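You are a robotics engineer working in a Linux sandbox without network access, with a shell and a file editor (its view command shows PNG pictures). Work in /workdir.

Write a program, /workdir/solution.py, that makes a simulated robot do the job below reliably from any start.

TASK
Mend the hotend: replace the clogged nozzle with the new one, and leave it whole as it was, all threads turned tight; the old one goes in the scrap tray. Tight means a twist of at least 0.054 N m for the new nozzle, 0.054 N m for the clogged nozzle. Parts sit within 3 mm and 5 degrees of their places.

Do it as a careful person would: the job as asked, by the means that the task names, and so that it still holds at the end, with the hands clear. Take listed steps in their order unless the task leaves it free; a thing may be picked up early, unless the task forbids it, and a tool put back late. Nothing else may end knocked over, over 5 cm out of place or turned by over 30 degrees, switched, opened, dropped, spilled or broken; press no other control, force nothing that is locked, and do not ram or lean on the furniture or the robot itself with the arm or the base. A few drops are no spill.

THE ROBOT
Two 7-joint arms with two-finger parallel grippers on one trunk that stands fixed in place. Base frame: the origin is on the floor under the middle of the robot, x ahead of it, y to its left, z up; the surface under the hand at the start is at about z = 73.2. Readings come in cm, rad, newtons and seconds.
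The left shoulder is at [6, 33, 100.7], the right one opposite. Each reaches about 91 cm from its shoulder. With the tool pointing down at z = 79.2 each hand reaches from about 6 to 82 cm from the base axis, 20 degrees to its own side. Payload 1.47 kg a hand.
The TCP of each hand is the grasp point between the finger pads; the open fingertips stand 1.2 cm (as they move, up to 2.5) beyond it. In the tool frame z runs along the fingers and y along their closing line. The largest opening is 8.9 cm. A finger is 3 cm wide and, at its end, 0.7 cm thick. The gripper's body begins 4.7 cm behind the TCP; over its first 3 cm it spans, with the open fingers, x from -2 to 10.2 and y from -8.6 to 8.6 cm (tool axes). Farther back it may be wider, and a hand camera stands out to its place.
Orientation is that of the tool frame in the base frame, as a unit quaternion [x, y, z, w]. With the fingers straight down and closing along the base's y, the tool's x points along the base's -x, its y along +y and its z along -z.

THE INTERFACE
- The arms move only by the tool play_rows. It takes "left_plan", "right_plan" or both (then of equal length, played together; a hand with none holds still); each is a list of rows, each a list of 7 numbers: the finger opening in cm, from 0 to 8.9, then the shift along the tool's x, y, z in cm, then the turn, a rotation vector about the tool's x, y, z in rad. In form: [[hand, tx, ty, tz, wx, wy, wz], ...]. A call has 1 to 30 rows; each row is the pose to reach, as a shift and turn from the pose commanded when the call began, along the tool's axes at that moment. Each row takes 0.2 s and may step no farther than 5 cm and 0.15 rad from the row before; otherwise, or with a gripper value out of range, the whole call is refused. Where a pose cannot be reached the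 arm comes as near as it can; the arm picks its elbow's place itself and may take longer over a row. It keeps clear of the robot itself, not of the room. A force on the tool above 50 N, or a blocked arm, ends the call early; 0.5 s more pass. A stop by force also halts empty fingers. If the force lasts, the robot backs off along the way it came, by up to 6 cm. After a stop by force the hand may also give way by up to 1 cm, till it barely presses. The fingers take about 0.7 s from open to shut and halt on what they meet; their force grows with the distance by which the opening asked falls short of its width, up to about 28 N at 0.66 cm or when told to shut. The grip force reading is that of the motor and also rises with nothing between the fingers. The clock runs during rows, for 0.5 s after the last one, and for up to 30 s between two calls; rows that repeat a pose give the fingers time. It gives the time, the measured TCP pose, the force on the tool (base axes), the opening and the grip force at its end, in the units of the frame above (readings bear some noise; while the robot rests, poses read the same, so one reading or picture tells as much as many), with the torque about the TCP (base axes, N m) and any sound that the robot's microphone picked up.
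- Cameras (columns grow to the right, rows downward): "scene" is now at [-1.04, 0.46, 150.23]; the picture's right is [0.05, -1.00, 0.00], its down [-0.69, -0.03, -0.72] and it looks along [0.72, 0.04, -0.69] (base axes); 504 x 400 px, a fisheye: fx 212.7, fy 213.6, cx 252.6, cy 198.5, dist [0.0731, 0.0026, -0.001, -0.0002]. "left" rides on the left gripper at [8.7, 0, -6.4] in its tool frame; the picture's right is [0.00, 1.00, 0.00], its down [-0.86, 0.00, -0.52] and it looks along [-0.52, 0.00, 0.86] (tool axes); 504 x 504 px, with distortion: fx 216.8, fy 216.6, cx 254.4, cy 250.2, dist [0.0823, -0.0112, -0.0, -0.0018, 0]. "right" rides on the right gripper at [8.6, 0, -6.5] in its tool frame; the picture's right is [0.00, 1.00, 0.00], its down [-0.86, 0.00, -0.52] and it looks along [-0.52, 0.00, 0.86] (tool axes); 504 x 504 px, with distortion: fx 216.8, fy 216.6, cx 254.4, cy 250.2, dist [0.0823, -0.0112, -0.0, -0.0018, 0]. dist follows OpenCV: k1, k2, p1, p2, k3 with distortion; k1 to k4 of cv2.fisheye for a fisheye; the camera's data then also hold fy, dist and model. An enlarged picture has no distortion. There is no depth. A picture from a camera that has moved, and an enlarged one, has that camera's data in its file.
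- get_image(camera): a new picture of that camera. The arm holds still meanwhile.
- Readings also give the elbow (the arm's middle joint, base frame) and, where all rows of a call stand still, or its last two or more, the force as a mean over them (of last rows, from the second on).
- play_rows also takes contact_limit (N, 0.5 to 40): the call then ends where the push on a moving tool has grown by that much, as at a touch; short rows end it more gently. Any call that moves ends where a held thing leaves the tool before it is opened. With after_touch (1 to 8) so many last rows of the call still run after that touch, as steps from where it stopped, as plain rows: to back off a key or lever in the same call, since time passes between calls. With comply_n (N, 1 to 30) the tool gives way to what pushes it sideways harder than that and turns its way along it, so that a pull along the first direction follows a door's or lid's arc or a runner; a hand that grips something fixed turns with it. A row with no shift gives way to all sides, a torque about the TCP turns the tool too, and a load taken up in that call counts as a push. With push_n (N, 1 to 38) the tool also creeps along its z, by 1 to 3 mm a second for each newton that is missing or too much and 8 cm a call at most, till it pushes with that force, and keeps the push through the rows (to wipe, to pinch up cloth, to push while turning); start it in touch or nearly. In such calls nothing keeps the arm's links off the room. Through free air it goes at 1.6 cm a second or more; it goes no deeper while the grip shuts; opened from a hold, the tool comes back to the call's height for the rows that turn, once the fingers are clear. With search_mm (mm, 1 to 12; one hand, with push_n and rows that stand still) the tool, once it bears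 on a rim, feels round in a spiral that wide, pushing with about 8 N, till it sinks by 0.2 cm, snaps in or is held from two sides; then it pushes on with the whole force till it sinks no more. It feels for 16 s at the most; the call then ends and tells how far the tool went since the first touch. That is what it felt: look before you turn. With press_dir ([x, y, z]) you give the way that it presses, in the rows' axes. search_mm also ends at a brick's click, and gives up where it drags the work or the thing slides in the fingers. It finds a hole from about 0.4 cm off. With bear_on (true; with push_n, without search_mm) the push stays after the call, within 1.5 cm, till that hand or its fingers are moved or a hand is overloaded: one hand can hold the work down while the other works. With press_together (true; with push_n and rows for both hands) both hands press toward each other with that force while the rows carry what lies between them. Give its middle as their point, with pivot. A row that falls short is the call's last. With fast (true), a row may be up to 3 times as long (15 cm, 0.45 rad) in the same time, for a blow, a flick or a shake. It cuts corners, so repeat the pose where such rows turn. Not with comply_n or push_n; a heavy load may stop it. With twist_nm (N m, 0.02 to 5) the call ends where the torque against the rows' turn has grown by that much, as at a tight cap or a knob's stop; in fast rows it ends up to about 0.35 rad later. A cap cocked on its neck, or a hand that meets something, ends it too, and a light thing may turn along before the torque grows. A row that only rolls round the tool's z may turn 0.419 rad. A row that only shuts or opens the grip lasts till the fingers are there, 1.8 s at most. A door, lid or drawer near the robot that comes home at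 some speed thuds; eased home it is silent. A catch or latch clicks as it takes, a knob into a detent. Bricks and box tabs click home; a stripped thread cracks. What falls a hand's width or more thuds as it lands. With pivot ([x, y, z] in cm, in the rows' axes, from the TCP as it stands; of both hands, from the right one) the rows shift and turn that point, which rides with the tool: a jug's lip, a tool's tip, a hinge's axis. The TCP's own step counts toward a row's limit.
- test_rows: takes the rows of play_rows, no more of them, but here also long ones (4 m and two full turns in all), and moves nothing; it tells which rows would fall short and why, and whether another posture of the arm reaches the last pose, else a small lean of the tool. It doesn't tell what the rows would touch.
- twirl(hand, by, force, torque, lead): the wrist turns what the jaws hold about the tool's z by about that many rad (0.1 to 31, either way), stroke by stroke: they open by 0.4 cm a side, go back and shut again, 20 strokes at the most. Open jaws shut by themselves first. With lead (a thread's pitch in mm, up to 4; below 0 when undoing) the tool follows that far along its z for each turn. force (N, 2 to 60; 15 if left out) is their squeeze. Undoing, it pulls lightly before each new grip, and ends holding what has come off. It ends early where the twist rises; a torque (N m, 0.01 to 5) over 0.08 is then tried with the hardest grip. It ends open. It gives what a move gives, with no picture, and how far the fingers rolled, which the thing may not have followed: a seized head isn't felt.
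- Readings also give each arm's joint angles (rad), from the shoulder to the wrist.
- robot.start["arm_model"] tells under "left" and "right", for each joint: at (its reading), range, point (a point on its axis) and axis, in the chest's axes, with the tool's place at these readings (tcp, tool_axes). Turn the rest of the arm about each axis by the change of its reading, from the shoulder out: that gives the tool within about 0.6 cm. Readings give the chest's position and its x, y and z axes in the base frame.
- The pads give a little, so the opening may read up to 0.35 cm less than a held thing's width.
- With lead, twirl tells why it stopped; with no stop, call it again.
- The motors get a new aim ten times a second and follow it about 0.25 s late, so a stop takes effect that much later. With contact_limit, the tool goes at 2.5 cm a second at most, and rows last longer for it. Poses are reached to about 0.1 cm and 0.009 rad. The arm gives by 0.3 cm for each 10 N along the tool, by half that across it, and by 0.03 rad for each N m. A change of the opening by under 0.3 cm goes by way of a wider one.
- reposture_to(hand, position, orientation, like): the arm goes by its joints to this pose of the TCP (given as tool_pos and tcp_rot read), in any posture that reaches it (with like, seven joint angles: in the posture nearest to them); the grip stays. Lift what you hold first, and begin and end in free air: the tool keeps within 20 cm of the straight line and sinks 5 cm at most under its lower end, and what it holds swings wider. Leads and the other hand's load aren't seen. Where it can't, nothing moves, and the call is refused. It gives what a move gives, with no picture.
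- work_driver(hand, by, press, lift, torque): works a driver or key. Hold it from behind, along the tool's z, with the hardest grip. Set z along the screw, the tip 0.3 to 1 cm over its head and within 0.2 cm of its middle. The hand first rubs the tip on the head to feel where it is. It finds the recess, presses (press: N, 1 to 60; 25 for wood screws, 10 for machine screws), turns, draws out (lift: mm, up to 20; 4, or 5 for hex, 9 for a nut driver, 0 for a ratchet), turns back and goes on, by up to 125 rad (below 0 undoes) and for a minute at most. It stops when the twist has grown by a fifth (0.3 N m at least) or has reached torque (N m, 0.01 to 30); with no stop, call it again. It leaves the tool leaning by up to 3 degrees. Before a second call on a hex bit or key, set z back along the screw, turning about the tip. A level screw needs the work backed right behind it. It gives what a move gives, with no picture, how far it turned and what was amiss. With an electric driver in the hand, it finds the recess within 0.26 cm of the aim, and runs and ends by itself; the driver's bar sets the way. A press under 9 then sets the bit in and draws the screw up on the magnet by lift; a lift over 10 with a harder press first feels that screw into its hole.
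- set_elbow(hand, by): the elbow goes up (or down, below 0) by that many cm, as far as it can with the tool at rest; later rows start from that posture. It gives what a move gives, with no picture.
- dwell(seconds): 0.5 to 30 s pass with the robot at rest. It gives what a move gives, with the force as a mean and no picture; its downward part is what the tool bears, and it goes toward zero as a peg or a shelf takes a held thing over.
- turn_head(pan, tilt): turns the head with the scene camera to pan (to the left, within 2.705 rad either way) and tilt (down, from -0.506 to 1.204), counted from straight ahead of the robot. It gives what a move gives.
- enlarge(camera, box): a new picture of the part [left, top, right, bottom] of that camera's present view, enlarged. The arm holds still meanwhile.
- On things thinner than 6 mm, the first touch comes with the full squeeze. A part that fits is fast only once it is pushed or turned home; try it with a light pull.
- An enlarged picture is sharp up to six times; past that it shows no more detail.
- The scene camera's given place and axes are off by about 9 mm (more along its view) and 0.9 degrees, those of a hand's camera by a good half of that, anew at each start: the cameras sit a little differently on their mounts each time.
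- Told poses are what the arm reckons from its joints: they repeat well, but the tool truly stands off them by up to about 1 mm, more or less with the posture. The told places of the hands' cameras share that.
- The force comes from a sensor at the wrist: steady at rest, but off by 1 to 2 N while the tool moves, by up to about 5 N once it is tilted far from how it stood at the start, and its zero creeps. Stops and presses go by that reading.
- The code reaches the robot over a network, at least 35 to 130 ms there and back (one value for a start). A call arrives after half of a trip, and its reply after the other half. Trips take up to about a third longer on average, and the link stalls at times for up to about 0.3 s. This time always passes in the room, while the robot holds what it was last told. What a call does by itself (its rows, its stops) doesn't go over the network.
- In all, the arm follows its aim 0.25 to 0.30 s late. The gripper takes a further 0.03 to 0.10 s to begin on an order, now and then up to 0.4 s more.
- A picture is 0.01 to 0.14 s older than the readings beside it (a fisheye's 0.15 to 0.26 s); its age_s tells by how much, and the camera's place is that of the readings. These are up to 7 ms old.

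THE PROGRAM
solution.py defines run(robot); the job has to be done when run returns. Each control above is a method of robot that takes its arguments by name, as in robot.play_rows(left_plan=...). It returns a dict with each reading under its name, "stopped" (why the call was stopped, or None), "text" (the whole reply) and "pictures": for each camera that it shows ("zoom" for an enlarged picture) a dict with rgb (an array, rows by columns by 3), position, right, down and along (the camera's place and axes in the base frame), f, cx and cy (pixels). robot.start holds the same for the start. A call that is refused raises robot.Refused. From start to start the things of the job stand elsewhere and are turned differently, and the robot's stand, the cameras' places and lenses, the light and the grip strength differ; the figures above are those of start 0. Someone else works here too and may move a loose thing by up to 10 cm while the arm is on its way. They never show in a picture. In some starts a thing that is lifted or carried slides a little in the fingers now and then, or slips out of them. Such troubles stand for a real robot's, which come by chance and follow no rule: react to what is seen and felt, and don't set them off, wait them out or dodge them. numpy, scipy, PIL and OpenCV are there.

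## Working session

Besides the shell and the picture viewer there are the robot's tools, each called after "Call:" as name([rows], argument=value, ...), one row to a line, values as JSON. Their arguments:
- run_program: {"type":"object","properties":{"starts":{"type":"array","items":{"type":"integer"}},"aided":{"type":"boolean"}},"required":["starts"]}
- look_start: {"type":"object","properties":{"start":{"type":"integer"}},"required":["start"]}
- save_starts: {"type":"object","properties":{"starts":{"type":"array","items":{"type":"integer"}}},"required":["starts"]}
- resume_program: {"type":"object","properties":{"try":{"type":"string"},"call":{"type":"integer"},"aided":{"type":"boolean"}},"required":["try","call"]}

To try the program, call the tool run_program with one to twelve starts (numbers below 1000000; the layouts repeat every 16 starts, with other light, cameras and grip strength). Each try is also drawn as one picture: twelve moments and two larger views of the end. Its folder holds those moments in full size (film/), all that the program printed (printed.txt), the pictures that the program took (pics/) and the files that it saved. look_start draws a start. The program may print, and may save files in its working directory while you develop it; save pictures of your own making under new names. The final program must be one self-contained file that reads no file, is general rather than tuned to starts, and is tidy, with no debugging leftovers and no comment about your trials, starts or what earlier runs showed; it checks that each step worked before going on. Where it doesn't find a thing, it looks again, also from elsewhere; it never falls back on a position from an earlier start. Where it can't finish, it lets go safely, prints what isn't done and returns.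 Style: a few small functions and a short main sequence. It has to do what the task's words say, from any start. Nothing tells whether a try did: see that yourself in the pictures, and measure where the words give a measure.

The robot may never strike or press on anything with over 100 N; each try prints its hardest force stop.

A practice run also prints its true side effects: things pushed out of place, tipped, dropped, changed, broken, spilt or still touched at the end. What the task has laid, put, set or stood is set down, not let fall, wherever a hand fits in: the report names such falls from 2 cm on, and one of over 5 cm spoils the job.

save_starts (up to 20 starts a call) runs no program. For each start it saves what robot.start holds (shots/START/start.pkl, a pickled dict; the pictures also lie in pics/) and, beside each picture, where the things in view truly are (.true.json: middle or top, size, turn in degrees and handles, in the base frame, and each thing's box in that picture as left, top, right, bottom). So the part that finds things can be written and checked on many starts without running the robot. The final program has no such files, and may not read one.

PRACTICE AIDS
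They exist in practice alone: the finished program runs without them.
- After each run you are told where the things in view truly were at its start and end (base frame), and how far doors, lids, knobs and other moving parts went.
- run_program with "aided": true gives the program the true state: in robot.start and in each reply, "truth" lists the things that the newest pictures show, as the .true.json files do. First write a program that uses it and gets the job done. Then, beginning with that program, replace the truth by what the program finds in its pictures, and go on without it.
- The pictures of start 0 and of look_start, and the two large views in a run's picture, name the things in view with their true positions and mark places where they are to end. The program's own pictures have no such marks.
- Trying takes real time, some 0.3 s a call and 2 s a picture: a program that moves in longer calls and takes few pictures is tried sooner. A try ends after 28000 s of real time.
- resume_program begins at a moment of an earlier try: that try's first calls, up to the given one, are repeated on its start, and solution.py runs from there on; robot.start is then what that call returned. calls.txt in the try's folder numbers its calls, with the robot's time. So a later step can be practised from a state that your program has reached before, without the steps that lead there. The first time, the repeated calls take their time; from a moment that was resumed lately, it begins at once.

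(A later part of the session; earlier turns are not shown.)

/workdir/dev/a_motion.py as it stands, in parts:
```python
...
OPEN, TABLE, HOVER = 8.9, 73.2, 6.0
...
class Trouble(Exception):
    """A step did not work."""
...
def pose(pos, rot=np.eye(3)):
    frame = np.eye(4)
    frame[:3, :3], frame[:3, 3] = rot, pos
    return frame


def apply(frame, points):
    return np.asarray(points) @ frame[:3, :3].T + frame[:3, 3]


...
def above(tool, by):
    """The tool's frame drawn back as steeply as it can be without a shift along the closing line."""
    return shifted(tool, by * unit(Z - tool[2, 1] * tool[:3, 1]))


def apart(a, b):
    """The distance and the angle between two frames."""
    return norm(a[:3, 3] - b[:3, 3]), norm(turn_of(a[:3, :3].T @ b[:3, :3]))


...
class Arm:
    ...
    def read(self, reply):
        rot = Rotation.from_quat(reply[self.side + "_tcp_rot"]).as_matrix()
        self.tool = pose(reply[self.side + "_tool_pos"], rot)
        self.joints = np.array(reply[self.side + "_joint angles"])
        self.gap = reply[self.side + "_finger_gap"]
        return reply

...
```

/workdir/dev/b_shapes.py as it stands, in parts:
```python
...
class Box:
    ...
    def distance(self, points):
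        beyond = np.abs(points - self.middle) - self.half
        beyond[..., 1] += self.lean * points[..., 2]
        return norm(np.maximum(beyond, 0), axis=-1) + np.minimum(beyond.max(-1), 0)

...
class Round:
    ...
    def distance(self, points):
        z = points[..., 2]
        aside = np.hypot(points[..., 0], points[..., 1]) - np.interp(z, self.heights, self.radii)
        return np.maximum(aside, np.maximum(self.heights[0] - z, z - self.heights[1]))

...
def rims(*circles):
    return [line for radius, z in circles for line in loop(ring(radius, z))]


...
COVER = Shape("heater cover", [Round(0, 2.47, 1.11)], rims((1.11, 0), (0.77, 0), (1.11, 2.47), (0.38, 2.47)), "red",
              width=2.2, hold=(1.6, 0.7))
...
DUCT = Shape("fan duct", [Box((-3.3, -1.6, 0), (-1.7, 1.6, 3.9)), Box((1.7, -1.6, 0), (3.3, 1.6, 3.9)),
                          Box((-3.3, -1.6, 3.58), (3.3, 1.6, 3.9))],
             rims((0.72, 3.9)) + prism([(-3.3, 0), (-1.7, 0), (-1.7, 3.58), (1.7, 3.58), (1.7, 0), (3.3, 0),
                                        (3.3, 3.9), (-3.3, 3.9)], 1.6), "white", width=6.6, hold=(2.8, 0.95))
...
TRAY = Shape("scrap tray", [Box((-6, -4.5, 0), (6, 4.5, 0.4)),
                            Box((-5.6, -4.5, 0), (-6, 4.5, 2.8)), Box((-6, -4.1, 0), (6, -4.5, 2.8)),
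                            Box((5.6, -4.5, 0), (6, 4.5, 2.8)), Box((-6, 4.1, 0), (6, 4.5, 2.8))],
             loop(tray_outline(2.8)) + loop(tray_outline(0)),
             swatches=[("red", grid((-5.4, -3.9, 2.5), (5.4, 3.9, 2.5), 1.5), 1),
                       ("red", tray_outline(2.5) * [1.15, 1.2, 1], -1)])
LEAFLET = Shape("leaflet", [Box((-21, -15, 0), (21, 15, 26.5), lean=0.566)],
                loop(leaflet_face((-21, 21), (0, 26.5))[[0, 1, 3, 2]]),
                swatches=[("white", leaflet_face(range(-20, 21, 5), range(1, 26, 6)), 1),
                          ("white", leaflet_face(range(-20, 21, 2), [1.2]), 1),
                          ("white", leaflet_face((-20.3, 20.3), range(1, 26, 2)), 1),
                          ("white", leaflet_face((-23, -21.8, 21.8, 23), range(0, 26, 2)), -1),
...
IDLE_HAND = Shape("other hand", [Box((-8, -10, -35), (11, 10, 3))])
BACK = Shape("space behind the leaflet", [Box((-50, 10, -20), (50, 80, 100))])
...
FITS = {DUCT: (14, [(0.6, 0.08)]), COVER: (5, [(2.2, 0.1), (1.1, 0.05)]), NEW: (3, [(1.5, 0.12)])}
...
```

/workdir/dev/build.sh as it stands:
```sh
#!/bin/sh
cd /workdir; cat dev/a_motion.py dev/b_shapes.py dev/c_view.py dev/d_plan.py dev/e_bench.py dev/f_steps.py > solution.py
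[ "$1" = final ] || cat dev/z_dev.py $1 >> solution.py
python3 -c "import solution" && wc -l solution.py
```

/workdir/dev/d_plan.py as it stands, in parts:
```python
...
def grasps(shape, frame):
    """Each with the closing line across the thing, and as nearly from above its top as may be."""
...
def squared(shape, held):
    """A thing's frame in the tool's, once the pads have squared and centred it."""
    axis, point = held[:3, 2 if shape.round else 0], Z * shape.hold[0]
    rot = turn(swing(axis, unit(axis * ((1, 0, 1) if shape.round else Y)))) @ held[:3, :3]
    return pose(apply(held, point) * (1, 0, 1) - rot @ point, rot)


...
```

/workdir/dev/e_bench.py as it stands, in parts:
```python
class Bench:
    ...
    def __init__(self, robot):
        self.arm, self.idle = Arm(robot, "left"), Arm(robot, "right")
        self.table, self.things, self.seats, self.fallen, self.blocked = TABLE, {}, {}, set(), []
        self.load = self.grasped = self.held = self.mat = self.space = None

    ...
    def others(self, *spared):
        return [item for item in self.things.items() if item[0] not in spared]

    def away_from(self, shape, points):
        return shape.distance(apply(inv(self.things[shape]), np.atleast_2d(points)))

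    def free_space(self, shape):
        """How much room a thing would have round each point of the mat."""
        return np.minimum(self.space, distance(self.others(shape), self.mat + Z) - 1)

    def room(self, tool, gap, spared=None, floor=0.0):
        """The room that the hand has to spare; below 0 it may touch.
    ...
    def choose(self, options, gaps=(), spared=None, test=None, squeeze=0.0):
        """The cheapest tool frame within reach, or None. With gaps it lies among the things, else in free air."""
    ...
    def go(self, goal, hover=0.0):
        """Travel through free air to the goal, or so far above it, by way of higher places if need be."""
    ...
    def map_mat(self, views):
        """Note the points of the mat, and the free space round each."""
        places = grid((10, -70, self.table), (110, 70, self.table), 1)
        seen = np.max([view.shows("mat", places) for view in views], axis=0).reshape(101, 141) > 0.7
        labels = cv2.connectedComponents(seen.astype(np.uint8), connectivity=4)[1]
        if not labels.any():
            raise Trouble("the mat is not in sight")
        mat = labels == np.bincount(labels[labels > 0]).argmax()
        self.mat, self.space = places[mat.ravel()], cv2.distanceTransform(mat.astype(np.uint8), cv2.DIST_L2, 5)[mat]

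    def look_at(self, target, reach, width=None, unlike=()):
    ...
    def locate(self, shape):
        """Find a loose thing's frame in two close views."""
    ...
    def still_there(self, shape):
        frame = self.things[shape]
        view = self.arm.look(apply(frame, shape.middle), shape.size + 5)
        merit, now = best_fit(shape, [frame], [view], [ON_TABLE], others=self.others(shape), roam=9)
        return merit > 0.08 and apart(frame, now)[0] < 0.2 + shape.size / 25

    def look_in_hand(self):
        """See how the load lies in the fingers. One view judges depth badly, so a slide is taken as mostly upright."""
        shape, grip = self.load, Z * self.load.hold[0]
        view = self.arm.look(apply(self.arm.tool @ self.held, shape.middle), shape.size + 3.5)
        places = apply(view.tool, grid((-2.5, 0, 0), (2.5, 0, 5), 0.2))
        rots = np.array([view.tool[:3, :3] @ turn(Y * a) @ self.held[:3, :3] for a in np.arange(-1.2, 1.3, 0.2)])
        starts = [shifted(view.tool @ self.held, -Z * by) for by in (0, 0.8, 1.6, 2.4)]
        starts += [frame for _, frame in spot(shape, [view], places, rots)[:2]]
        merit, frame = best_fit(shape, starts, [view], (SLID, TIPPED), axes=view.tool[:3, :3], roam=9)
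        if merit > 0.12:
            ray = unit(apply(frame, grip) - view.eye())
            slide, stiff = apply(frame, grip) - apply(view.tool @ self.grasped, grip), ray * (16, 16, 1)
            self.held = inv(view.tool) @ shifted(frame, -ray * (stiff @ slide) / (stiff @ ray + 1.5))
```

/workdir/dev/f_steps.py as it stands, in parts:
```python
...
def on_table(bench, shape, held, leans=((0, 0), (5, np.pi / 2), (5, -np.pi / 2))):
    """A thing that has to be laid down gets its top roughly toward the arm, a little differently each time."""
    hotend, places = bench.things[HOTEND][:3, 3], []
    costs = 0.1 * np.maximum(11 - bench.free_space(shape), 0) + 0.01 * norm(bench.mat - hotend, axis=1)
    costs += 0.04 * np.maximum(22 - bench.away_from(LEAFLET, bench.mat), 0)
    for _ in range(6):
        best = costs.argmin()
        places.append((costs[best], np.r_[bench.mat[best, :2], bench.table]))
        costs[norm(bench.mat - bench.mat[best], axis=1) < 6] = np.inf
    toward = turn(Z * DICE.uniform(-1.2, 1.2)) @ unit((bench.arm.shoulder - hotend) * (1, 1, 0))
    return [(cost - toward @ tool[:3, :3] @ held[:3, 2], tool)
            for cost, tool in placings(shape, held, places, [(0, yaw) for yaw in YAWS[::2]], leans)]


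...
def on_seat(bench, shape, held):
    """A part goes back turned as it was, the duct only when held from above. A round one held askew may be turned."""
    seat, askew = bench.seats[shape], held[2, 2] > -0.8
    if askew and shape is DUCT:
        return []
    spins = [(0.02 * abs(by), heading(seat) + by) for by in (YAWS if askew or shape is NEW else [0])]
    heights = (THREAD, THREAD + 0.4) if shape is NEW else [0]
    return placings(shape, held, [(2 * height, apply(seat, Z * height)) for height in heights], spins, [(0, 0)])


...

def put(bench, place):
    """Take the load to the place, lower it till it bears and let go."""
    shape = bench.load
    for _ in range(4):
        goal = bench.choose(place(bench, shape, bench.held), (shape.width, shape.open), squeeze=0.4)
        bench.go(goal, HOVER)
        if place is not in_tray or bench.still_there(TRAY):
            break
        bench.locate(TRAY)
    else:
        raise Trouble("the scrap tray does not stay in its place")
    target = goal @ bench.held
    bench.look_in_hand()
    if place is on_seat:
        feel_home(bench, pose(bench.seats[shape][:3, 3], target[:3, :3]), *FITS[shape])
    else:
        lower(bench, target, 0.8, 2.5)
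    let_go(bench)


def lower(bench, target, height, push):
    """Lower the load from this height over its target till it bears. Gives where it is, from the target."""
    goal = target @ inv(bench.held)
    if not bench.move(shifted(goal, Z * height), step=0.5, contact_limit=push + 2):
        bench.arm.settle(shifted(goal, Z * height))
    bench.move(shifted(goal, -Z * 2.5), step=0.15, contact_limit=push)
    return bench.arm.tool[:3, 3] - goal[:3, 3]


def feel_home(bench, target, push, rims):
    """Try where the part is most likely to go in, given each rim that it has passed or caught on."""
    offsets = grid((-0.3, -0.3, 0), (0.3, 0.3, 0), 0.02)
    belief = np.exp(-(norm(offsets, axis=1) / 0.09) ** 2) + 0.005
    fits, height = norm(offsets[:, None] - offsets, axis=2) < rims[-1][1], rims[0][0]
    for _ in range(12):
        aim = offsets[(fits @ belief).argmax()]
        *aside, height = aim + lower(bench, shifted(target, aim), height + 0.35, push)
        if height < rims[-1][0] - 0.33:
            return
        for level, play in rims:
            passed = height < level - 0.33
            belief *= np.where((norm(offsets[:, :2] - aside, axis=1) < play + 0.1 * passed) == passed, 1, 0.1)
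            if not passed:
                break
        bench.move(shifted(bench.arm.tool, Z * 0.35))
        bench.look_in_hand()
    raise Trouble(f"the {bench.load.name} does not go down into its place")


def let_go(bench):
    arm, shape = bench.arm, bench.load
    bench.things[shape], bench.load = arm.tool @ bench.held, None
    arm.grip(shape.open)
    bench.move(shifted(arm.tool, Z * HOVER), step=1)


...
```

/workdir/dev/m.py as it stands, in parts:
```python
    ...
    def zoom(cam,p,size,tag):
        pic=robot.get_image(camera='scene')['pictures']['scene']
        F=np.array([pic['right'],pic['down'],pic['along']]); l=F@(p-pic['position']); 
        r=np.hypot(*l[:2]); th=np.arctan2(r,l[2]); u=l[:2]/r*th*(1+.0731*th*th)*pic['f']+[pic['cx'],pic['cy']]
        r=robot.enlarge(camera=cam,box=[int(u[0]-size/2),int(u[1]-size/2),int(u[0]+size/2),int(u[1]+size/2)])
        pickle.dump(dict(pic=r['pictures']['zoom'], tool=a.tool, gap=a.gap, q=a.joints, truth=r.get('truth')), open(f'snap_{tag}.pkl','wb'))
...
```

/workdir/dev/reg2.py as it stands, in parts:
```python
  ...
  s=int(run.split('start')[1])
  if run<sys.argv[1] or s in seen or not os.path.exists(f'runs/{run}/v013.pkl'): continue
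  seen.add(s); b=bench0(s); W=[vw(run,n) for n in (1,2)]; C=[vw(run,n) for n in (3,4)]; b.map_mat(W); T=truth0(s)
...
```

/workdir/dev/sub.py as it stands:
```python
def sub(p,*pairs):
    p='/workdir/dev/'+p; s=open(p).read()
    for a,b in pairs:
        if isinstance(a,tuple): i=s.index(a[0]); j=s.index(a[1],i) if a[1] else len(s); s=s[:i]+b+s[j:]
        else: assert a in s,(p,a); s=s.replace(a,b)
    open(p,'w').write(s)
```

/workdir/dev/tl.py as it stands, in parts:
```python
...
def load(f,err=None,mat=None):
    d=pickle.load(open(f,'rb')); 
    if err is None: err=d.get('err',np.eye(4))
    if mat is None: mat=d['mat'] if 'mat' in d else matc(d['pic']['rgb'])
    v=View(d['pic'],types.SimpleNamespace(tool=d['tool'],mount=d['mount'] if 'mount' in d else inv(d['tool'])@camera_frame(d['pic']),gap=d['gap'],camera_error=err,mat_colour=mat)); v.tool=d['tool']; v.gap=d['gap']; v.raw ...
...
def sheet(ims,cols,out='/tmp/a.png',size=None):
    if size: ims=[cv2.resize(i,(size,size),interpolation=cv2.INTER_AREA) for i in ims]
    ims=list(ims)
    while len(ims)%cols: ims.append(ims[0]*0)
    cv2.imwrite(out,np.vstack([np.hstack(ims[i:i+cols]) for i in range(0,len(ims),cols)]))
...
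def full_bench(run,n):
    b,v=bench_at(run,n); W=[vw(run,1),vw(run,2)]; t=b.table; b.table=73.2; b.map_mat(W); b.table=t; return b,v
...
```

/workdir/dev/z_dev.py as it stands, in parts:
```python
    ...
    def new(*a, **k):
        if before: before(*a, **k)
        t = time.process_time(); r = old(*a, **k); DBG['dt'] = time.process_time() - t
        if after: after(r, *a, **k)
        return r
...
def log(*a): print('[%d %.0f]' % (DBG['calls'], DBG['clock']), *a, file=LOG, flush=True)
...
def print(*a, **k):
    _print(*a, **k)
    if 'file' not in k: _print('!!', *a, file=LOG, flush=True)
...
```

```bash
cd /workdir; dev/build.sh final; cat > dev/sheet.py <<'E'
import sys, glob, os
from PIL import Image, ImageDraw
run, a, b = sys.argv[1], int(sys.argv[2]), int(sys.argv[3]); w = int(sys.argv[4]) if len(sys.argv) > 4 else 230
fs = [f for f in sorted(glob.glob(f'/workdir/runs/{run}/pics/*.png')) if a <= int(os.path.basename(f)[:3]) <= b]
c = 1400 // w; S = Image.new('RGB', (c * w, -(-len(fs) // c) * w))
for i, f in enumerate(fs):
    im = Image.open(f).convert('RGB').resize((w, w)); ImageDraw.Draw(im).text((4, 4), os.path.basename(f)[:3], fill='yellow'); S.paste(im, (i % c * w, i // c * w))
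S.save('/tmp/a.png')
E
python3 dev/sheet.py 042_start230 48 106; cp /tmp/a.png /tmp/b.png; python3 dev/sheet.py 042_start230 290 520; python3 - <<'E'
import json,glob,os,numpy as np
np.set_printoptions(suppress=True,precision=2)
for f in sorted(glob.glob('/workdir/runs/042_start230/pics/*zoom.json')):
    n=int(os.path.basename(f)[:3])
    if n>=290:
        d=json.load(open(f)); print(n, np.array(d['position']), np.array(d['along']))
E
```

```text
1173 solution.py
292 [41.34 24.59 93.14] [ 0.   -0.48 -0.88]
296 [41.42 11.89 92.8 ] [-0.    0.51 -0.86]
299 [51.99 22.48 92.79] [-0.52 -0.   -0.86]
303 [34.85 18.41 93.17] [ 0.   -0.48 -0.87]
311 [51.37  8.01 82.94] [-0.76  0.44 -0.48]
322 [50.24  8.67 92.51] [-0.45  0.26 -0.86]
325 [35.74  4.78 92.51] [ 0.26  0.45 -0.86]
330 [45.15 11.62 90.76] [-0.17  0.1  -0.98]
337 [45.01 16.37 90.74] [-0.16 -0.09 -0.98]
348 [50.21 19.24 92.47] [-0.45 -0.26 -0.85]
352 [35.7  23.14 92.47] [ 0.26 -0.45 -0.86]
356 [38.58 12.55 92.35] [ 0.42  0.24 -0.88]
364 [58.98 14.18 89.57] [-0.   -0.88 -0.48]
372 [58.99 14.15 84.35] [-0.   -0.87 -0.49]
378 [58.95 13.64 77.17] [ 0.   -0.99  0.11]
383 [58.94 12.94 75.18] [ 0.01 -0.95  0.32]
388 [59.19 11.73 75.37] [ 0.01 -0.92  0.39]
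393 [59.23 10.69 75.49] [ 0.01 -0.89  0.45]
398 [59.27  9.7  75.67] [ 0.02 -0.86  0.51]
403 [59.25  7.92 75.8 ] [-0.   -0.78  0.63]
412 [58.77  7.4  76.  ] [ 0.   -0.77  0.64]
420 [58.96 15.79 82.05] [-0.   -0.97 -0.25]
428 [58.9  15.9  82.07] [-0.   -0.97 -0.25]
436 [58.76 15.91 81.98] [ 0.   -0.97 -0.25]
444 [58.83 15.94 82.06] [ 0.   -0.97 -0.25]
450 [41.57 13.14 94.16] [ 0.13 -0.22 -0.97]
458 [46.28  4.79 91.21] [-0.26  0.45 -0.85]
461 [31.76  8.68 91.24] [ 0.45  0.26 -0.86]
466 [35.8  23.21 83.17] [ 0.44 -0.76 -0.48]
475 [43.24 13.91 92.8 ] [-0.48  0.   -0.88]
486 [30.32 13.97 92.8 ] [ 0.52  0.   -0.86]
489 [40.94 24.57 92.78] [-0.   -0.51 -0.86]
494 [49.55 14.03 89.44] [-0.52  0.   -0.85]
501 [58.88 11.06 95.18] [ 0.   -0.51 -0.86]
512 [59.02 13.18 98.41] [-0.   -0.52 -0.86]
515 [69.58  2.57 98.39] [-0.52  0.   -0.85]
```

View /tmp/b.png

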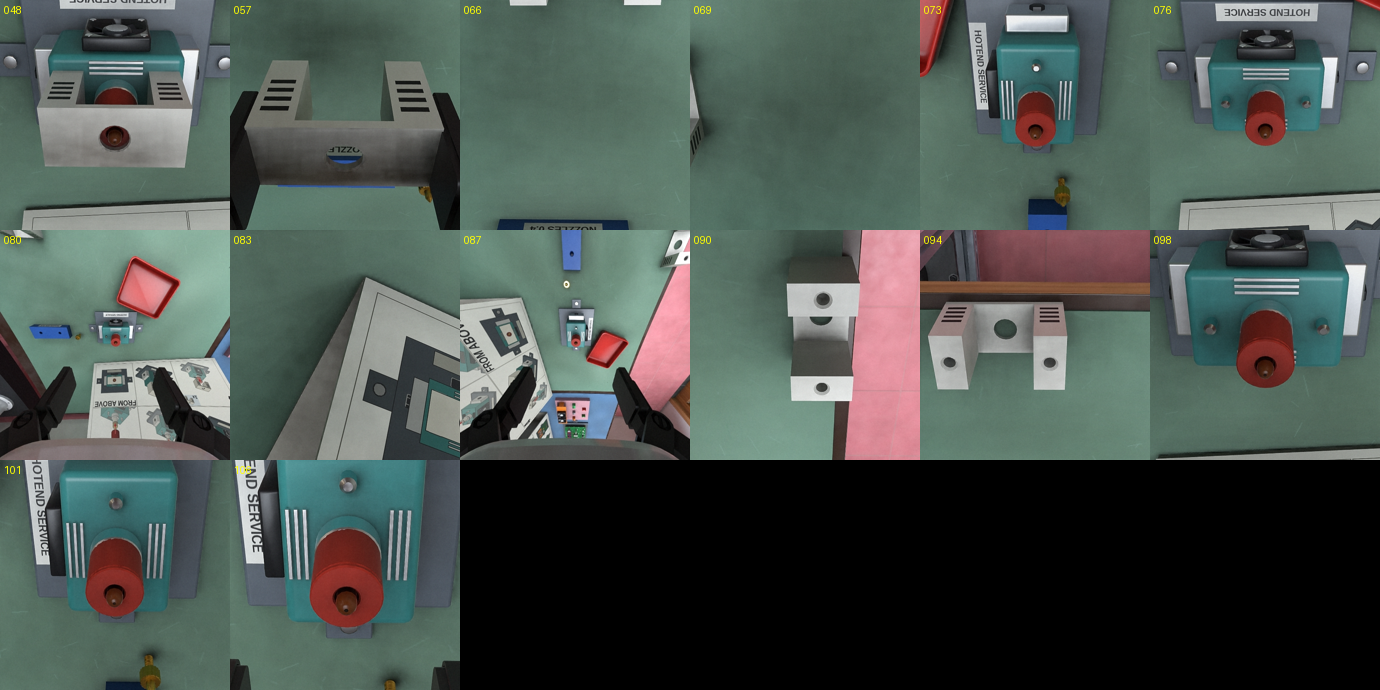

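View /tmp/a.png

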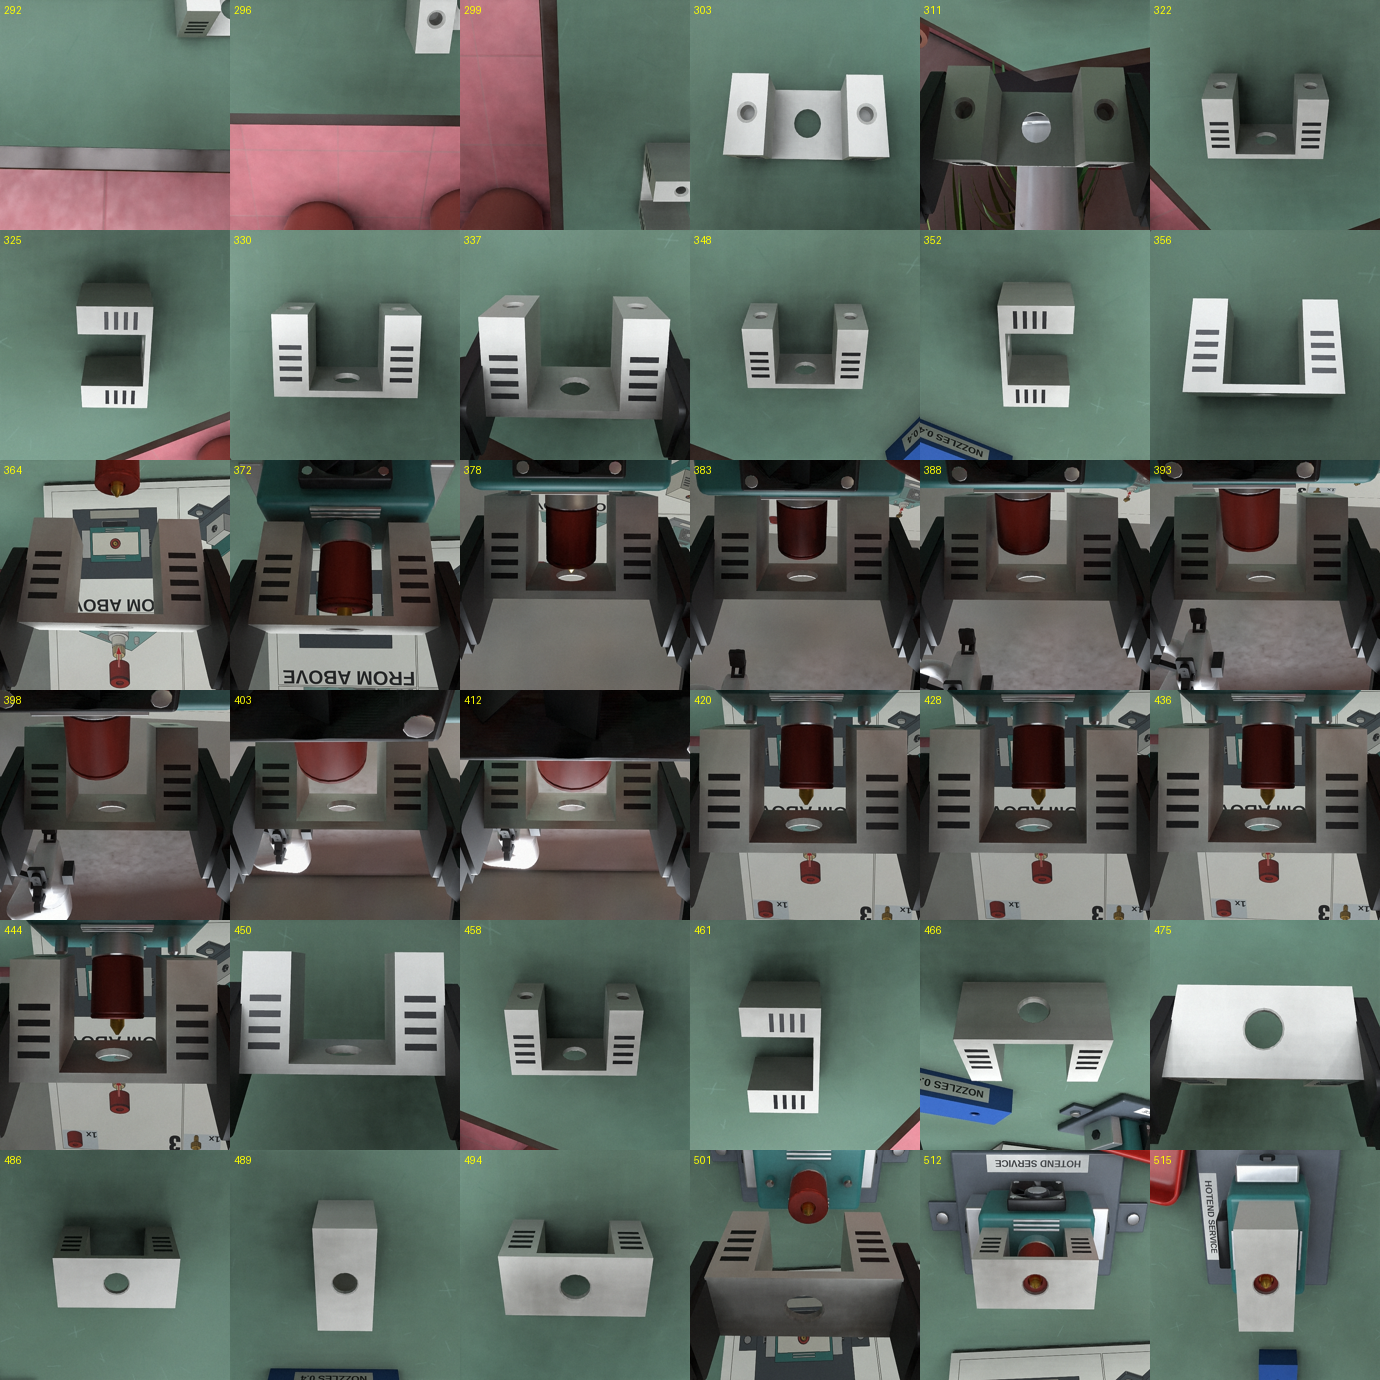

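```bash
cd /workdir; python3 - <<'E'
import glob,re,collections,numpy as np
tilts=collections.Counter(); ch=collections.defaultdict(list)
for f in sorted(glob.glob('runs/0[2-4]*/log.txt')):
    if int(f[5:8])<25: continue
    L=open(f).read().split('\n'); step=''; prev=None; name=''
    for l in L:
        if '=====' in l: step=l.split('=====')[1].strip()
        m=re.search(r'reach (.+?) \[.*tilt (-?\d+)',l)
        if m:
            name=m[1]; prev=None
            if name=='fan duct' and int(f[5:8]) in (25,26,27,28,29,30,31,38,39,40,43): tilts[step,m[2]]+=1
        m=re.search(r'held \[(.*?)\] pitch (-?[\d.]+)',l)
        if m:
            p=float(m[2])
            if prev is not None: ch[name].append((abs((p-prev+180)%360-180),f[5:-8],l[:10]))
            prev=p
print(tilts)
for k,v in ch.items():
    v.sort(reverse=True); print(k,len(v),[(round(a),b,c) for a,b,c in v[:8]])
E
grep -h "^\[.* hand " runs/03[3-9]*/log.txt runs/04*/log.txt | wc -l
```

```text
Counter({('bring fan duct on_table', '0'): 35, ('bring fan duct on_seat', '0'): 19, ('mess fan duct leans', '30'): 9, ('bring fan duct on_seat', '-45'): 7, ('mess fan duct leans', '-45'): 5, ('mess fan duct', '30'): 4, ('bring fan duct on_seat', '-60'): 2, ('mess fan duct leans', '-60'): 1})
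fan duct 40 [(1, '033_start15', '[355 835] '), (0, '043_start230', '[289 611] '), (0, '043_start230', '[281 602] '), (0, '037_start3', '[530 1041]'), (0, '037_start3', '[522 1032]'), (0, '037_start3', '[514 1022]'), (0, '037_start3', '[506 1013]'), (0, '037_start3', '[498 1004]')]
new nozzle 8 [(0, '043_start230', '[168 347] '), (0, '043_start230', '[160 339] '), (0, '039_start9', '[203 499] '), (0, '033_start2', '[231 498] '), (0, '033_start15', '[244 545] '), (0, '028_start1', '[242 524] '), (0, '026_start8', '[164 346] '), (0, '025_start2', '[163 338] ')]
heater cover 44 [(2, '037_start3', '[420 884] '), (1, '027_start3', '[312 729] '), (0, '043_start230', '[242 539] '), (0, '043_start230', '[234 532] '), (0, '043_start230', '[226 524] '), (0, '037_start3', '[428 892] '), (0, '034_start6', '[366 767] '), (0, '034_start6', '[361 759] ')]
408
```

```bash
cd /workdir; cat dev/tl.py dev/sv.py | head -70; grep -h "carry" runs/02[5-9]*/log.txt runs/03[0189]*/log.txt runs/04*/log.txt | awk '{n=$4" "$5; print n, $7}' | sort | awk '{k=$1" "$2; a[k]=a[k]" "$3} END{for(k in a) print k, a[k]}' | cut -c1-700
```

```text
import pickle,glob,json,time,types
for _f in ('a_motion','b_shapes','c_view','d_plan','e_bench','f_steps'): exec(open(f'dev/{_f}.py').read())
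np.set_printoptions(suppress=True, precision=3, linewidth=220)
errs=pickle.load(open('dev/errs.pkl','rb'))
def matc(rgb):
    p=rgb.reshape(-1,3).astype(float); return np.median(p[(p[:,1]>1.05*p[:,0])&(p[:,1]>p[:,2])&(p[:,1]>50)],0)
def load(f,err=None,mat=None):
    d=pickle.load(open(f,'rb')); 
    if err is None: err=d.get('err',np.eye(4))
    if mat is None: mat=d['mat'] if 'mat' in d else matc(d['pic']['rgb'])
    v=View(d['pic'],types.SimpleNamespace(tool=d['tool'],mount=d['mount'] if 'mount' in d else inv(d['tool'])@camera_frame(d['pic']),gap=d['gap'],camera_error=err,mat_colour=mat)); v.tool=d['tool']; v.gap=d['gap']; v.raw=d['pic']['rgb']; v.T={t['name']:t for t in d.get('truth') or []}; v.d=d; return v
def draw(v,items,k=1,others=()):
    im=cv2.resize(v.raw[:,:,::-1],None,fx=k,fy=k,interpolation=cv2.INTER_CUBIC).copy()
    for sh,F in items:
        P=apply(F,sh.edges(apply(np.linalg.inv(F),v.eye()))[0]); P=P[in_sight(P,v.eye(),[(sh,F),v.fingers,*others])]
        for u in (np.clip(v.project(P),-99,999)+.5)*k-.5: cv2.circle(im,(int(u[0]*16),int(u[1]*16)),14,(255,0,255),-1,cv2.LINE_AA,4)
    return im
def sheet(ims,cols,out='/tmp/a.png',size=None):
    if size: ims=[cv2.resize(i,(size,size),interpolation=cv2.INTER_AREA) for i in ims]
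    ims=list(ims)
    while len(ims)%cols: ims.append(ims[0]*0)
    cv2.imwrite(out,np.vstack([np.hstack(ims[i:i+cols]) for i in range(0,len(ims),cols)]))
def tune(make,par,sets,names=None,steps=(.04,.02,.01),slack=None):
    def cost(p):
        sh=make(**p); c=0
        for F,V in sets:
            if slack is not None: F=fit(sh,F,V,slack)[1]
            for v in V:
                P,N,fo,w=match_edges(sh,F,v,(),5); m=((v.project(apply(F,P))-fo)*N).sum(1); c+=np.sum(w*np.exp(-m**2/3))
        return c
    best=cost(par)
    for st in steps:
        for k in names or par:
            for sg in (1,-1):
                while True:
                    p=dict(par); p[k]=round(p[k]+sg*st,3); c=cost(p)
                    if c>best+1e-4: par,best=p,c
                    else: break
    return par,best
def yaws(n,span=2*np.pi): return np.array([turn(Z*a) for a in np.arange(n)*span/n])
def truth0(s):
    T={}
    for f in glob.glob(f'shots/{s%16}/pics/*.true.json'):
        for t in json.load(open(f))['things']: T[t['name']]=t
    return T
SH={s.name:s for s in (NEW,OLD,COVER,DUCT,HOTEND,BLOCK,TRAY,LEAFLET,IDLE_HAND,BACK)}
def vw(run,n):
    v=load(f'runs/{run}/v{n:03d}.pkl'); v.things={SH[k]:f for k,f in v.d['things'].items()}; return v
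def fitpic(run,n):
    name,starts,ns,F,m=pickle.load(open(f'runs/{run}/f{n:03d}.pkl','rb')); out=[]
    for k in ns:
        v=vw(run,k); im=draw(v,[(SH[name],F)],others=[(s,f) for s,f in v.things.items() if s.name!=name]); cv2.putText(im,f'{run} {k} {m:.2f}',(4,18),0,.6,(0,255,255),2); out.append(im)
    return out
def bench_at(run,n):
    s=int(run.split('start')[1])%16; st=pickle.load(open(f'shots/{s}/start.pkl','rb'))
    b=Bench(types.SimpleNamespace(start=st)); v=vw(run,n)
    if v.d['side']!='left': b.arm,b.idle=b.idle,b.arm
    b.things=v.things; b.table=v.d['table']; b.arm.tool=v.tool; b.arm.gap=v.gap; b.arm.joints=b.arm.posture(v.tool); b.arm.camera_error=v.d['err']
    H=b.things[HOTEND]; b.seats={sh:shifted(H,Z*h) for sh,h in SEAT_HEIGHTS.items()}
    return b,v
def full_bench(run,n):
    b,v=bench_at(run,n); W=[vw(run,1),vw(run,2)]; t=b.table; b.table=73.2; b.map_mat(W); b.table=t; return b,v
def ori(T): return None if T is None else '%s yaw %.0f tilt %.0f' % (T[:3,3],np.degrees(np.arctan2(-T[0, 1], T[1, 1])), np.degrees(np.arcsin(-T[2, 0])))
exec(open('dev/tl.py').read())
def wides():
    for d in sorted(glob.glob('runs/013_start*'),key=lambda s:int(s.split('start')[1])):
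        s=int(d.split('start')[1]); yield s,[load(f'{d}/snap_wide_{k}.pkl') for k in ('left','right')]
    for d in sorted(glob.glob('runs/0[1-9]*_start*')+glob.glob('runs/[1-9]*_start*')):
        if os.path.exists(d+'/v002.pkl') and os.path.exists(d+'/v004.pkl'): yield int(d.split('start')[1]),[vw(d[5:],n) for n in (1,2)]
import os
clogged nozzle  10 10 10 10 14 14 15 15 15 16 16 16 19 19 19 20 21
heater cover  11 19 5 5 5 6 6 6 6 6 7 7 7 7 7 7 7 7 7 7 7 7 7 7 7 7 8 8 8 8 8 8 8 8 8 8 8 8 8 8 8 8 8 8 8 9
fan duct  10 8 8 8 8 8 8 8 9 9 9 9 9 9 9 9 9 9 9 9
new nozzle  -0 -2 -2 -2 -2 10 10 10 10 10 10 10 10 10 10 10 10 10 10 11 11 11 11 11 11 11 11 11 11 11 11 11 11 11 11 12 12 12 12 12 12 12 12 12 12 12 12 12 13 13 13 13 13 13 13 14 14 14 14 14 14 15 17 17 17 18 2 2 20 6 7 8 8 8 8 8 8 9 9 9 9
```

```bash
cd /workdir; python3 - <<'E'
exec(open('dev/sub.py').read())
sub('e_bench.py',
("self.load = self.grasped = self.held = self.mat = self.space = None", "self.load = self.grasped = self.held = self.mat = self.space = self.inland = None"),
('''        """Note the points of the mat, and the free space round each."""''', '''        """Note the points of the mat, the free space round each, and how far each is from the mat's edge."""'''),
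("""        self.mat, self.space = places[mat.ravel()], cv2.distanceTransform(mat.astype(np.uint8), cv2.DIST_L2, 5)[mat]
""", """        self.mat, bare = places[mat.ravel()], mat.astype(np.uint8)
        whole = cv2.fillConvexPoly(bare.copy(), cv2.convexHull(cv2.findNonZero(bare)), 1)
        self.space, self.inland = (cv2.distanceTransform(area, cv2.DIST_L2, 5)[mat] for area in (bare, whole))
"""))
E
cat > dev/places.py <<'E'
exec(open('dev/sv.py').read())
import re,sys
R={}
for d in sorted(glob.glob('runs/0[2-9]*_start*')):
    if int(d[5:8])>=22 and os.path.exists(d+'/v013.pkl') and os.path.exists(d+'/log.txt'): R[int(d.split('start')[1])%16]=d[5:]
ims=[]
for s,run in sorted(R.items()):
    n=int(re.search(r'fit fan duct v \[\d+, (\d+)\]',open(f'runs/{run}/log.txt').read())[1])
    b,v=full_bench(run,n); out=[]
    hull=cv2.convexHull(b.mat[:,:2].astype(np.float32))
    for sh in DUCT,COVER:
        F=b.things[sh]; gaps=(sh.width,sh.open)
        g=b.choose(grasps(sh,F),gaps,sh); held=squared(sh,inv(g)@F); del b.things[sh]; b.arm.tool=g
        T=b.choose(on_table(b,sh,held),gaps,squeeze=0.4); P=T@held
        out.append('%s edge %.0f free %.0f room %.1f'%(P[:2,3].round(),cv2.pointPolygonTest(hull,tuple(map(float,P[:2,3])),True),distance(b.others(),P[None,:3,3]+Z)[0],b.room(T,sh.open)))
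        b.things[sh]=P
    print(s,*out,sep=' | ')
    im=np.zeros((330,330,3),np.uint8); k=4
    px=lambda p: np.c_[(35-p[:,1])*k,(105-p[:,0])*k].astype(np.int32)
    for u in px(b.mat): cv2.circle(im,tuple(map(int,u)),2,(60,110,60),-1)
    for sh,F in b.things.items():
        if sh in (BACK,IDLE_HAND): continue
        cv2.polylines(im,[cv2.convexHull(px(apply(F,sh.corners)))],True,{DUCT:(255,255,0),COVER:(0,0,255)}.get(sh,(200,200,200)),1+(sh in (DUCT,COVER)))
    cv2.putText(im,str(s),(4,18),0,.6,(0,255,255),2); ims.append(im)
sheet(ims,4)
E
python3 dev/places.py
```

```text
0 | [42.  9.] edge 8 free 11 room 4.8 | [59. 11.] edge 6 free 9 room 1.5
1 | [42. 14.] edge 9 free 11 room 4.8 | [58. 16.] edge 7 free 8 room 1.5
2 | [ 61. -33.] edge 9 free 10 room 5.2 | [ 59. -16.] edge 7 free 9 room 4.8
3 | [ 61. -43.] edge 10 free 11 room 4.9 | [ 58. -23.] edge 7 free 9 room 2.4
4 | [43. 14.] edge 8 free 10 room 4.8 | [59. 16.] edge 7 free 8 room 4.3
5 | [41. 14.] edge 9 free 11 room 4.8 | [74. 15.] edge 8 free 10 room 4.7
6 | [41. 14.] edge 9 free 11 room 4.8 | [ 39. -13.] edge 11 free 13 room 7.7
7 | [41. 14.] edge 9 free 11 room 4.8 | [61. 17.] edge 7 free 7 room 2.4
8 | [38.  9.] edge 9 free 11 room 4.5 | [59. 11.] edge 7 free 8 room 1.5
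9 | [42. 14.] edge 8 free 11 room 4.8 | [75. 14.] edge 8 free 10 room 4.7
10 | [42. 14.] edge 8 free 11 room 4.8 | [59. 16.] edge 6 free 9 room 4.8
11 | [36. 14.] edge 9 free 11 room 4.9 | [49. 16.] edge 7 free 9 room 3.5
12 | [42. 14.] edge 9 free 11 room 4.9 | [60. 16.] edge 7 free 8 room 1.4
13 | [41. 14.] edge 9 free 11 room 4.9 | [59. 16.] edge 7 free 9 room 4.8
14 | [73. 16.] edge 8 free 10 room 5.2 | [37. 15.] edge 9 free 11 room 4.6
15 | [42. 14.] edge 8 free 11 room 4.8 | [59. 16.] edge 6 free 8 room 4.8
```

View /tmp/a.png

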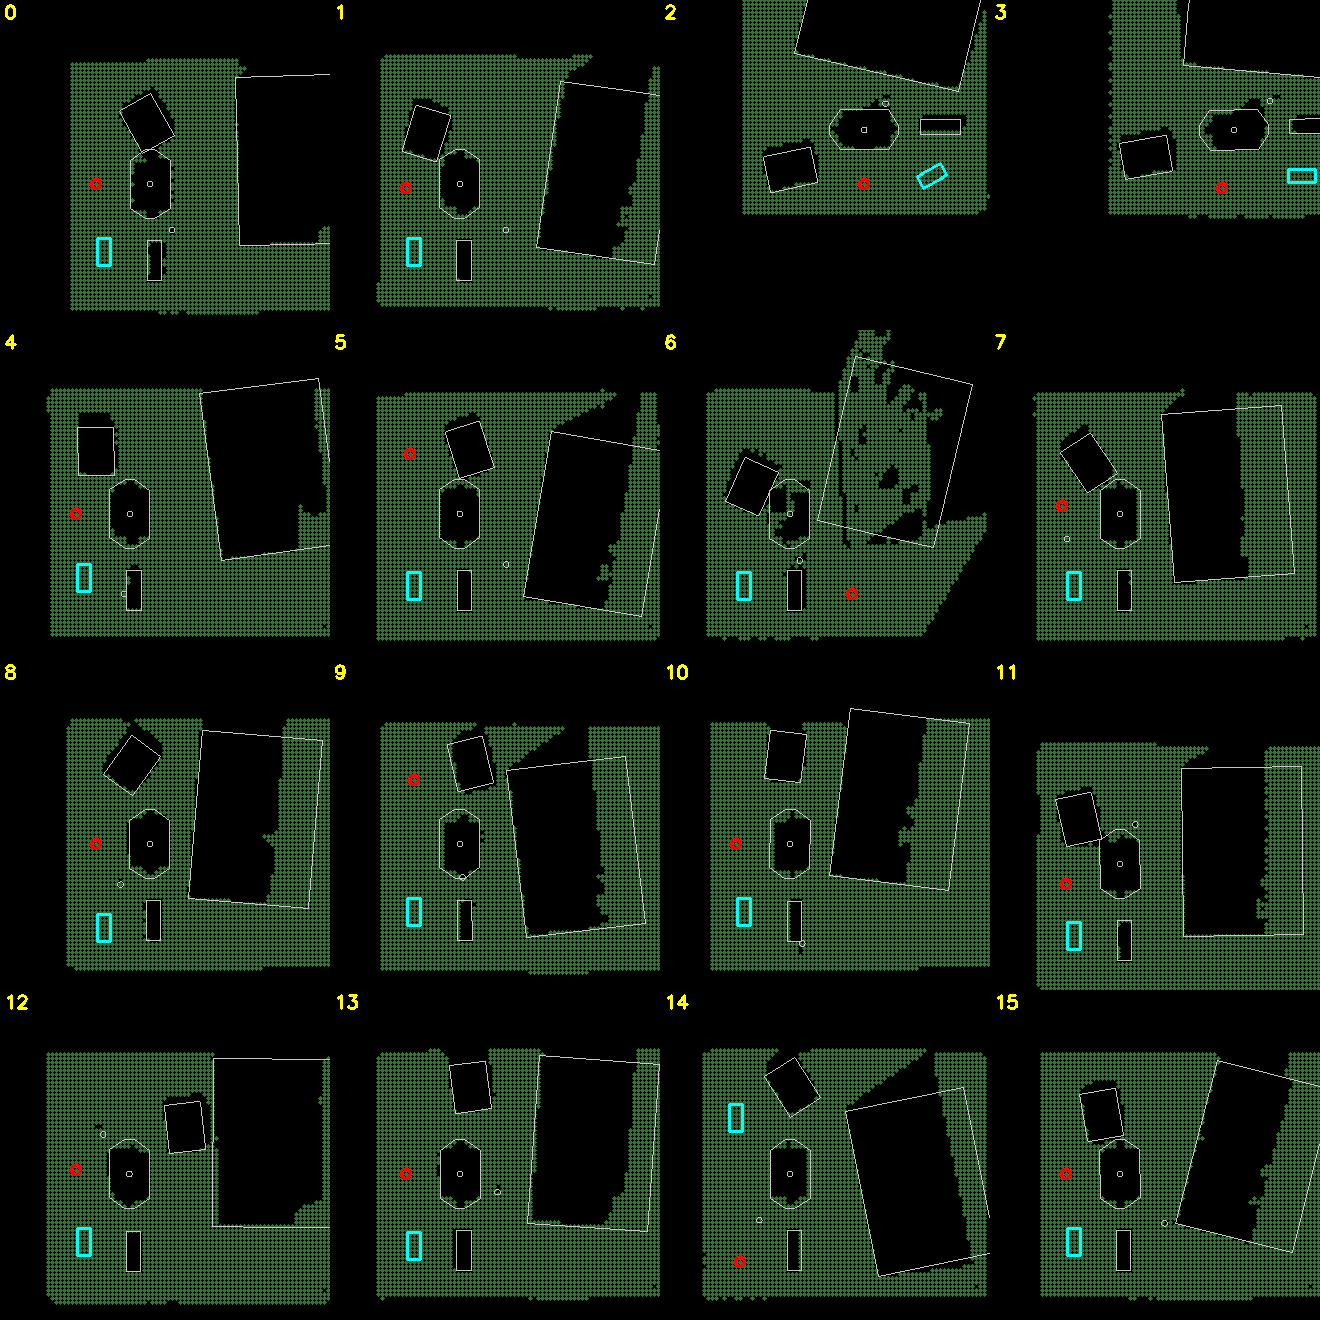

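```bash
cd /workdir; python3 - <<'E'
exec(open('dev/sub.py').read())
sub('f_steps.py',
("""    costs = 0.1 * np.maximum(11 - bench.free_space(shape), 0) + 0.01 * norm(bench.mat - hotend, axis=1)
    costs += 0.04 * np.maximum(22 - bench.away_from(LEAFLET, bench.mat), 0)
""", """    costs = 0.3 * np.maximum(shape.size / 2 + 3 - bench.free_space(shape), 0) + 0.01 * norm(bench.mat - hotend, axis=1)
    costs += 0.08 * np.maximum(16 - bench.inland, 0) + 0.08 * np.maximum(18 - bench.away_from(LEAFLET, bench.mat), 0)
"""),
('''    """A part goes back turned as it was, the duct only when held from above. A round one held askew may be turned."""
    seat, askew = bench.seats[shape], held[2, 2] > -0.8
    if askew and shape is DUCT:
        return []
''', '''    """A part goes back turned as it was, the duct only when held from above. A round one held askew may be turned."""
    seat, askew = bench.seats[shape], held[2, 2] > -0.8
    if shape is DUCT and held[2, 2] > -0.98:
        return []
'''),
(("def put(", "def lower("), '''def put(bench, place):
    """Take the load to the place, lower it till it bears and let go."""
    shape = bench.load
    for _ in range(5):
        goal = bench.choose(place(bench, shape, bench.held), (shape.width, shape.open), squeeze=0.4)
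        bench.go(goal, HOVER)
        target = goal @ bench.held
        if place is in_tray and not bench.still_there(TRAY):
            bench.locate(TRAY)
        elif bench.look_in_hand() < 0.12:
            break
    else:
        raise Trouble(f"the {shape.name} cannot be brought over its place")
    if place is on_seat:
        feel_home(bench, pose(bench.seats[shape][:3, 3], target[:3, :3]), *FITS[shape])
    else:
        lower(bench, target, 0.8, 2.5)
    let_go(bench)


'''),
("""        bench.look_in_hand()
    raise Trouble""", """        tipped += bench.look_in_hand()
        if tipped > 0.12:
            break
    raise Trouble"""),
("""    fits, height = norm(offsets[:, None] - offsets, axis=2) < rims[-1][1], rims[0][0]
""", """    fits, height, tipped = norm(offsets[:, None] - offsets, axis=2) < rims[-1][1], rims[0][0], 0
"""))
sub('e_bench.py',
('''        """See how the load lies in the fingers. One view judges depth badly, so a slide is taken as mostly upright."""
        shape, grip = self.load, Z * self.load.hold[0]
''', '''        """See how the load lies in the fingers, and give the angle by which it has tipped since it was last seen.

        One view judges depth badly, so a slide is taken as mostly upright.
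        """
        shape, grip, before = self.load, Z * self.load.hold[0], self.held
'''),
("""(stiff @ ray + 1.5))
""", """(stiff @ ray + 1.5))
        return apart(before, self.held)[1]
"""))
E
python3 dev/places.py
```

```text
0 | [44.  6.] edge 11 free 7 room 4.6 | [ 42. -11.] edge 15 free 5 room 1.3
1 | [44. 11.] edge 12 free 7 room 4.6 | [58. 13.] edge 10 free 5 room 1.7
2 | [ 64. -32.] edge 12 free 7 room 3.7 | [ 62. -16.] edge 10 free 6 room 3.3
3 | [ 64. -41.] edge 13 free 7 room 4.6 | [ 66. -15.] edge 15 free 5 room 1.3
4 | [44. 11.] edge 11 free 7 room 4.6 | [48. -5.] edge 19 free 6 room 2.4
5 | [44. 11.] edge 12 free 7 room 4.6 | [71.  9.] edge 14 free 5 room 2.6
6 | [43. 11.] edge 12 free 8 room 4.7 | [52. 13.] edge 10 free 5 room 1.2
7 | [44. 11.] edge 12 free 7 room 3.4 | [59. 13.] edge 11 free 6 room 1.5
8 | [40.  6.] edge 12 free 8 room 2.5 | [68.  7.] edge 11 free 5 room 1.6
9 | [44. 11.] edge 11 free 7 room 4.6 | [71.  8.] edge 14 free 5 room 1.9
10 | [46. 10.] edge 12 free 7 room 2.9 | [70.  9.] edge 13 free 5 room 1.5
11 | [39. 11.] edge 12 free 7 room 4.6 | [69.  3.] edge 15 free 6 room 2.0
12 | [43. 11.] edge 12 free 8 room 4.6 | [48. -4.] edge 21 free 5 room 2.2
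13 | [74. 11.] edge 12 free 7 room 4.6 | [47.  8.] edge 15 free 5 room 2.0
14 | [72. 10.] edge 14 free 7 room 2.9 | [41.  9.] edge 13 free 6 room 1.5
15 | [44. 11.] edge 11 free 7 room 4.6 | [59. 13.] edge 9 free 5 room 3.3
```

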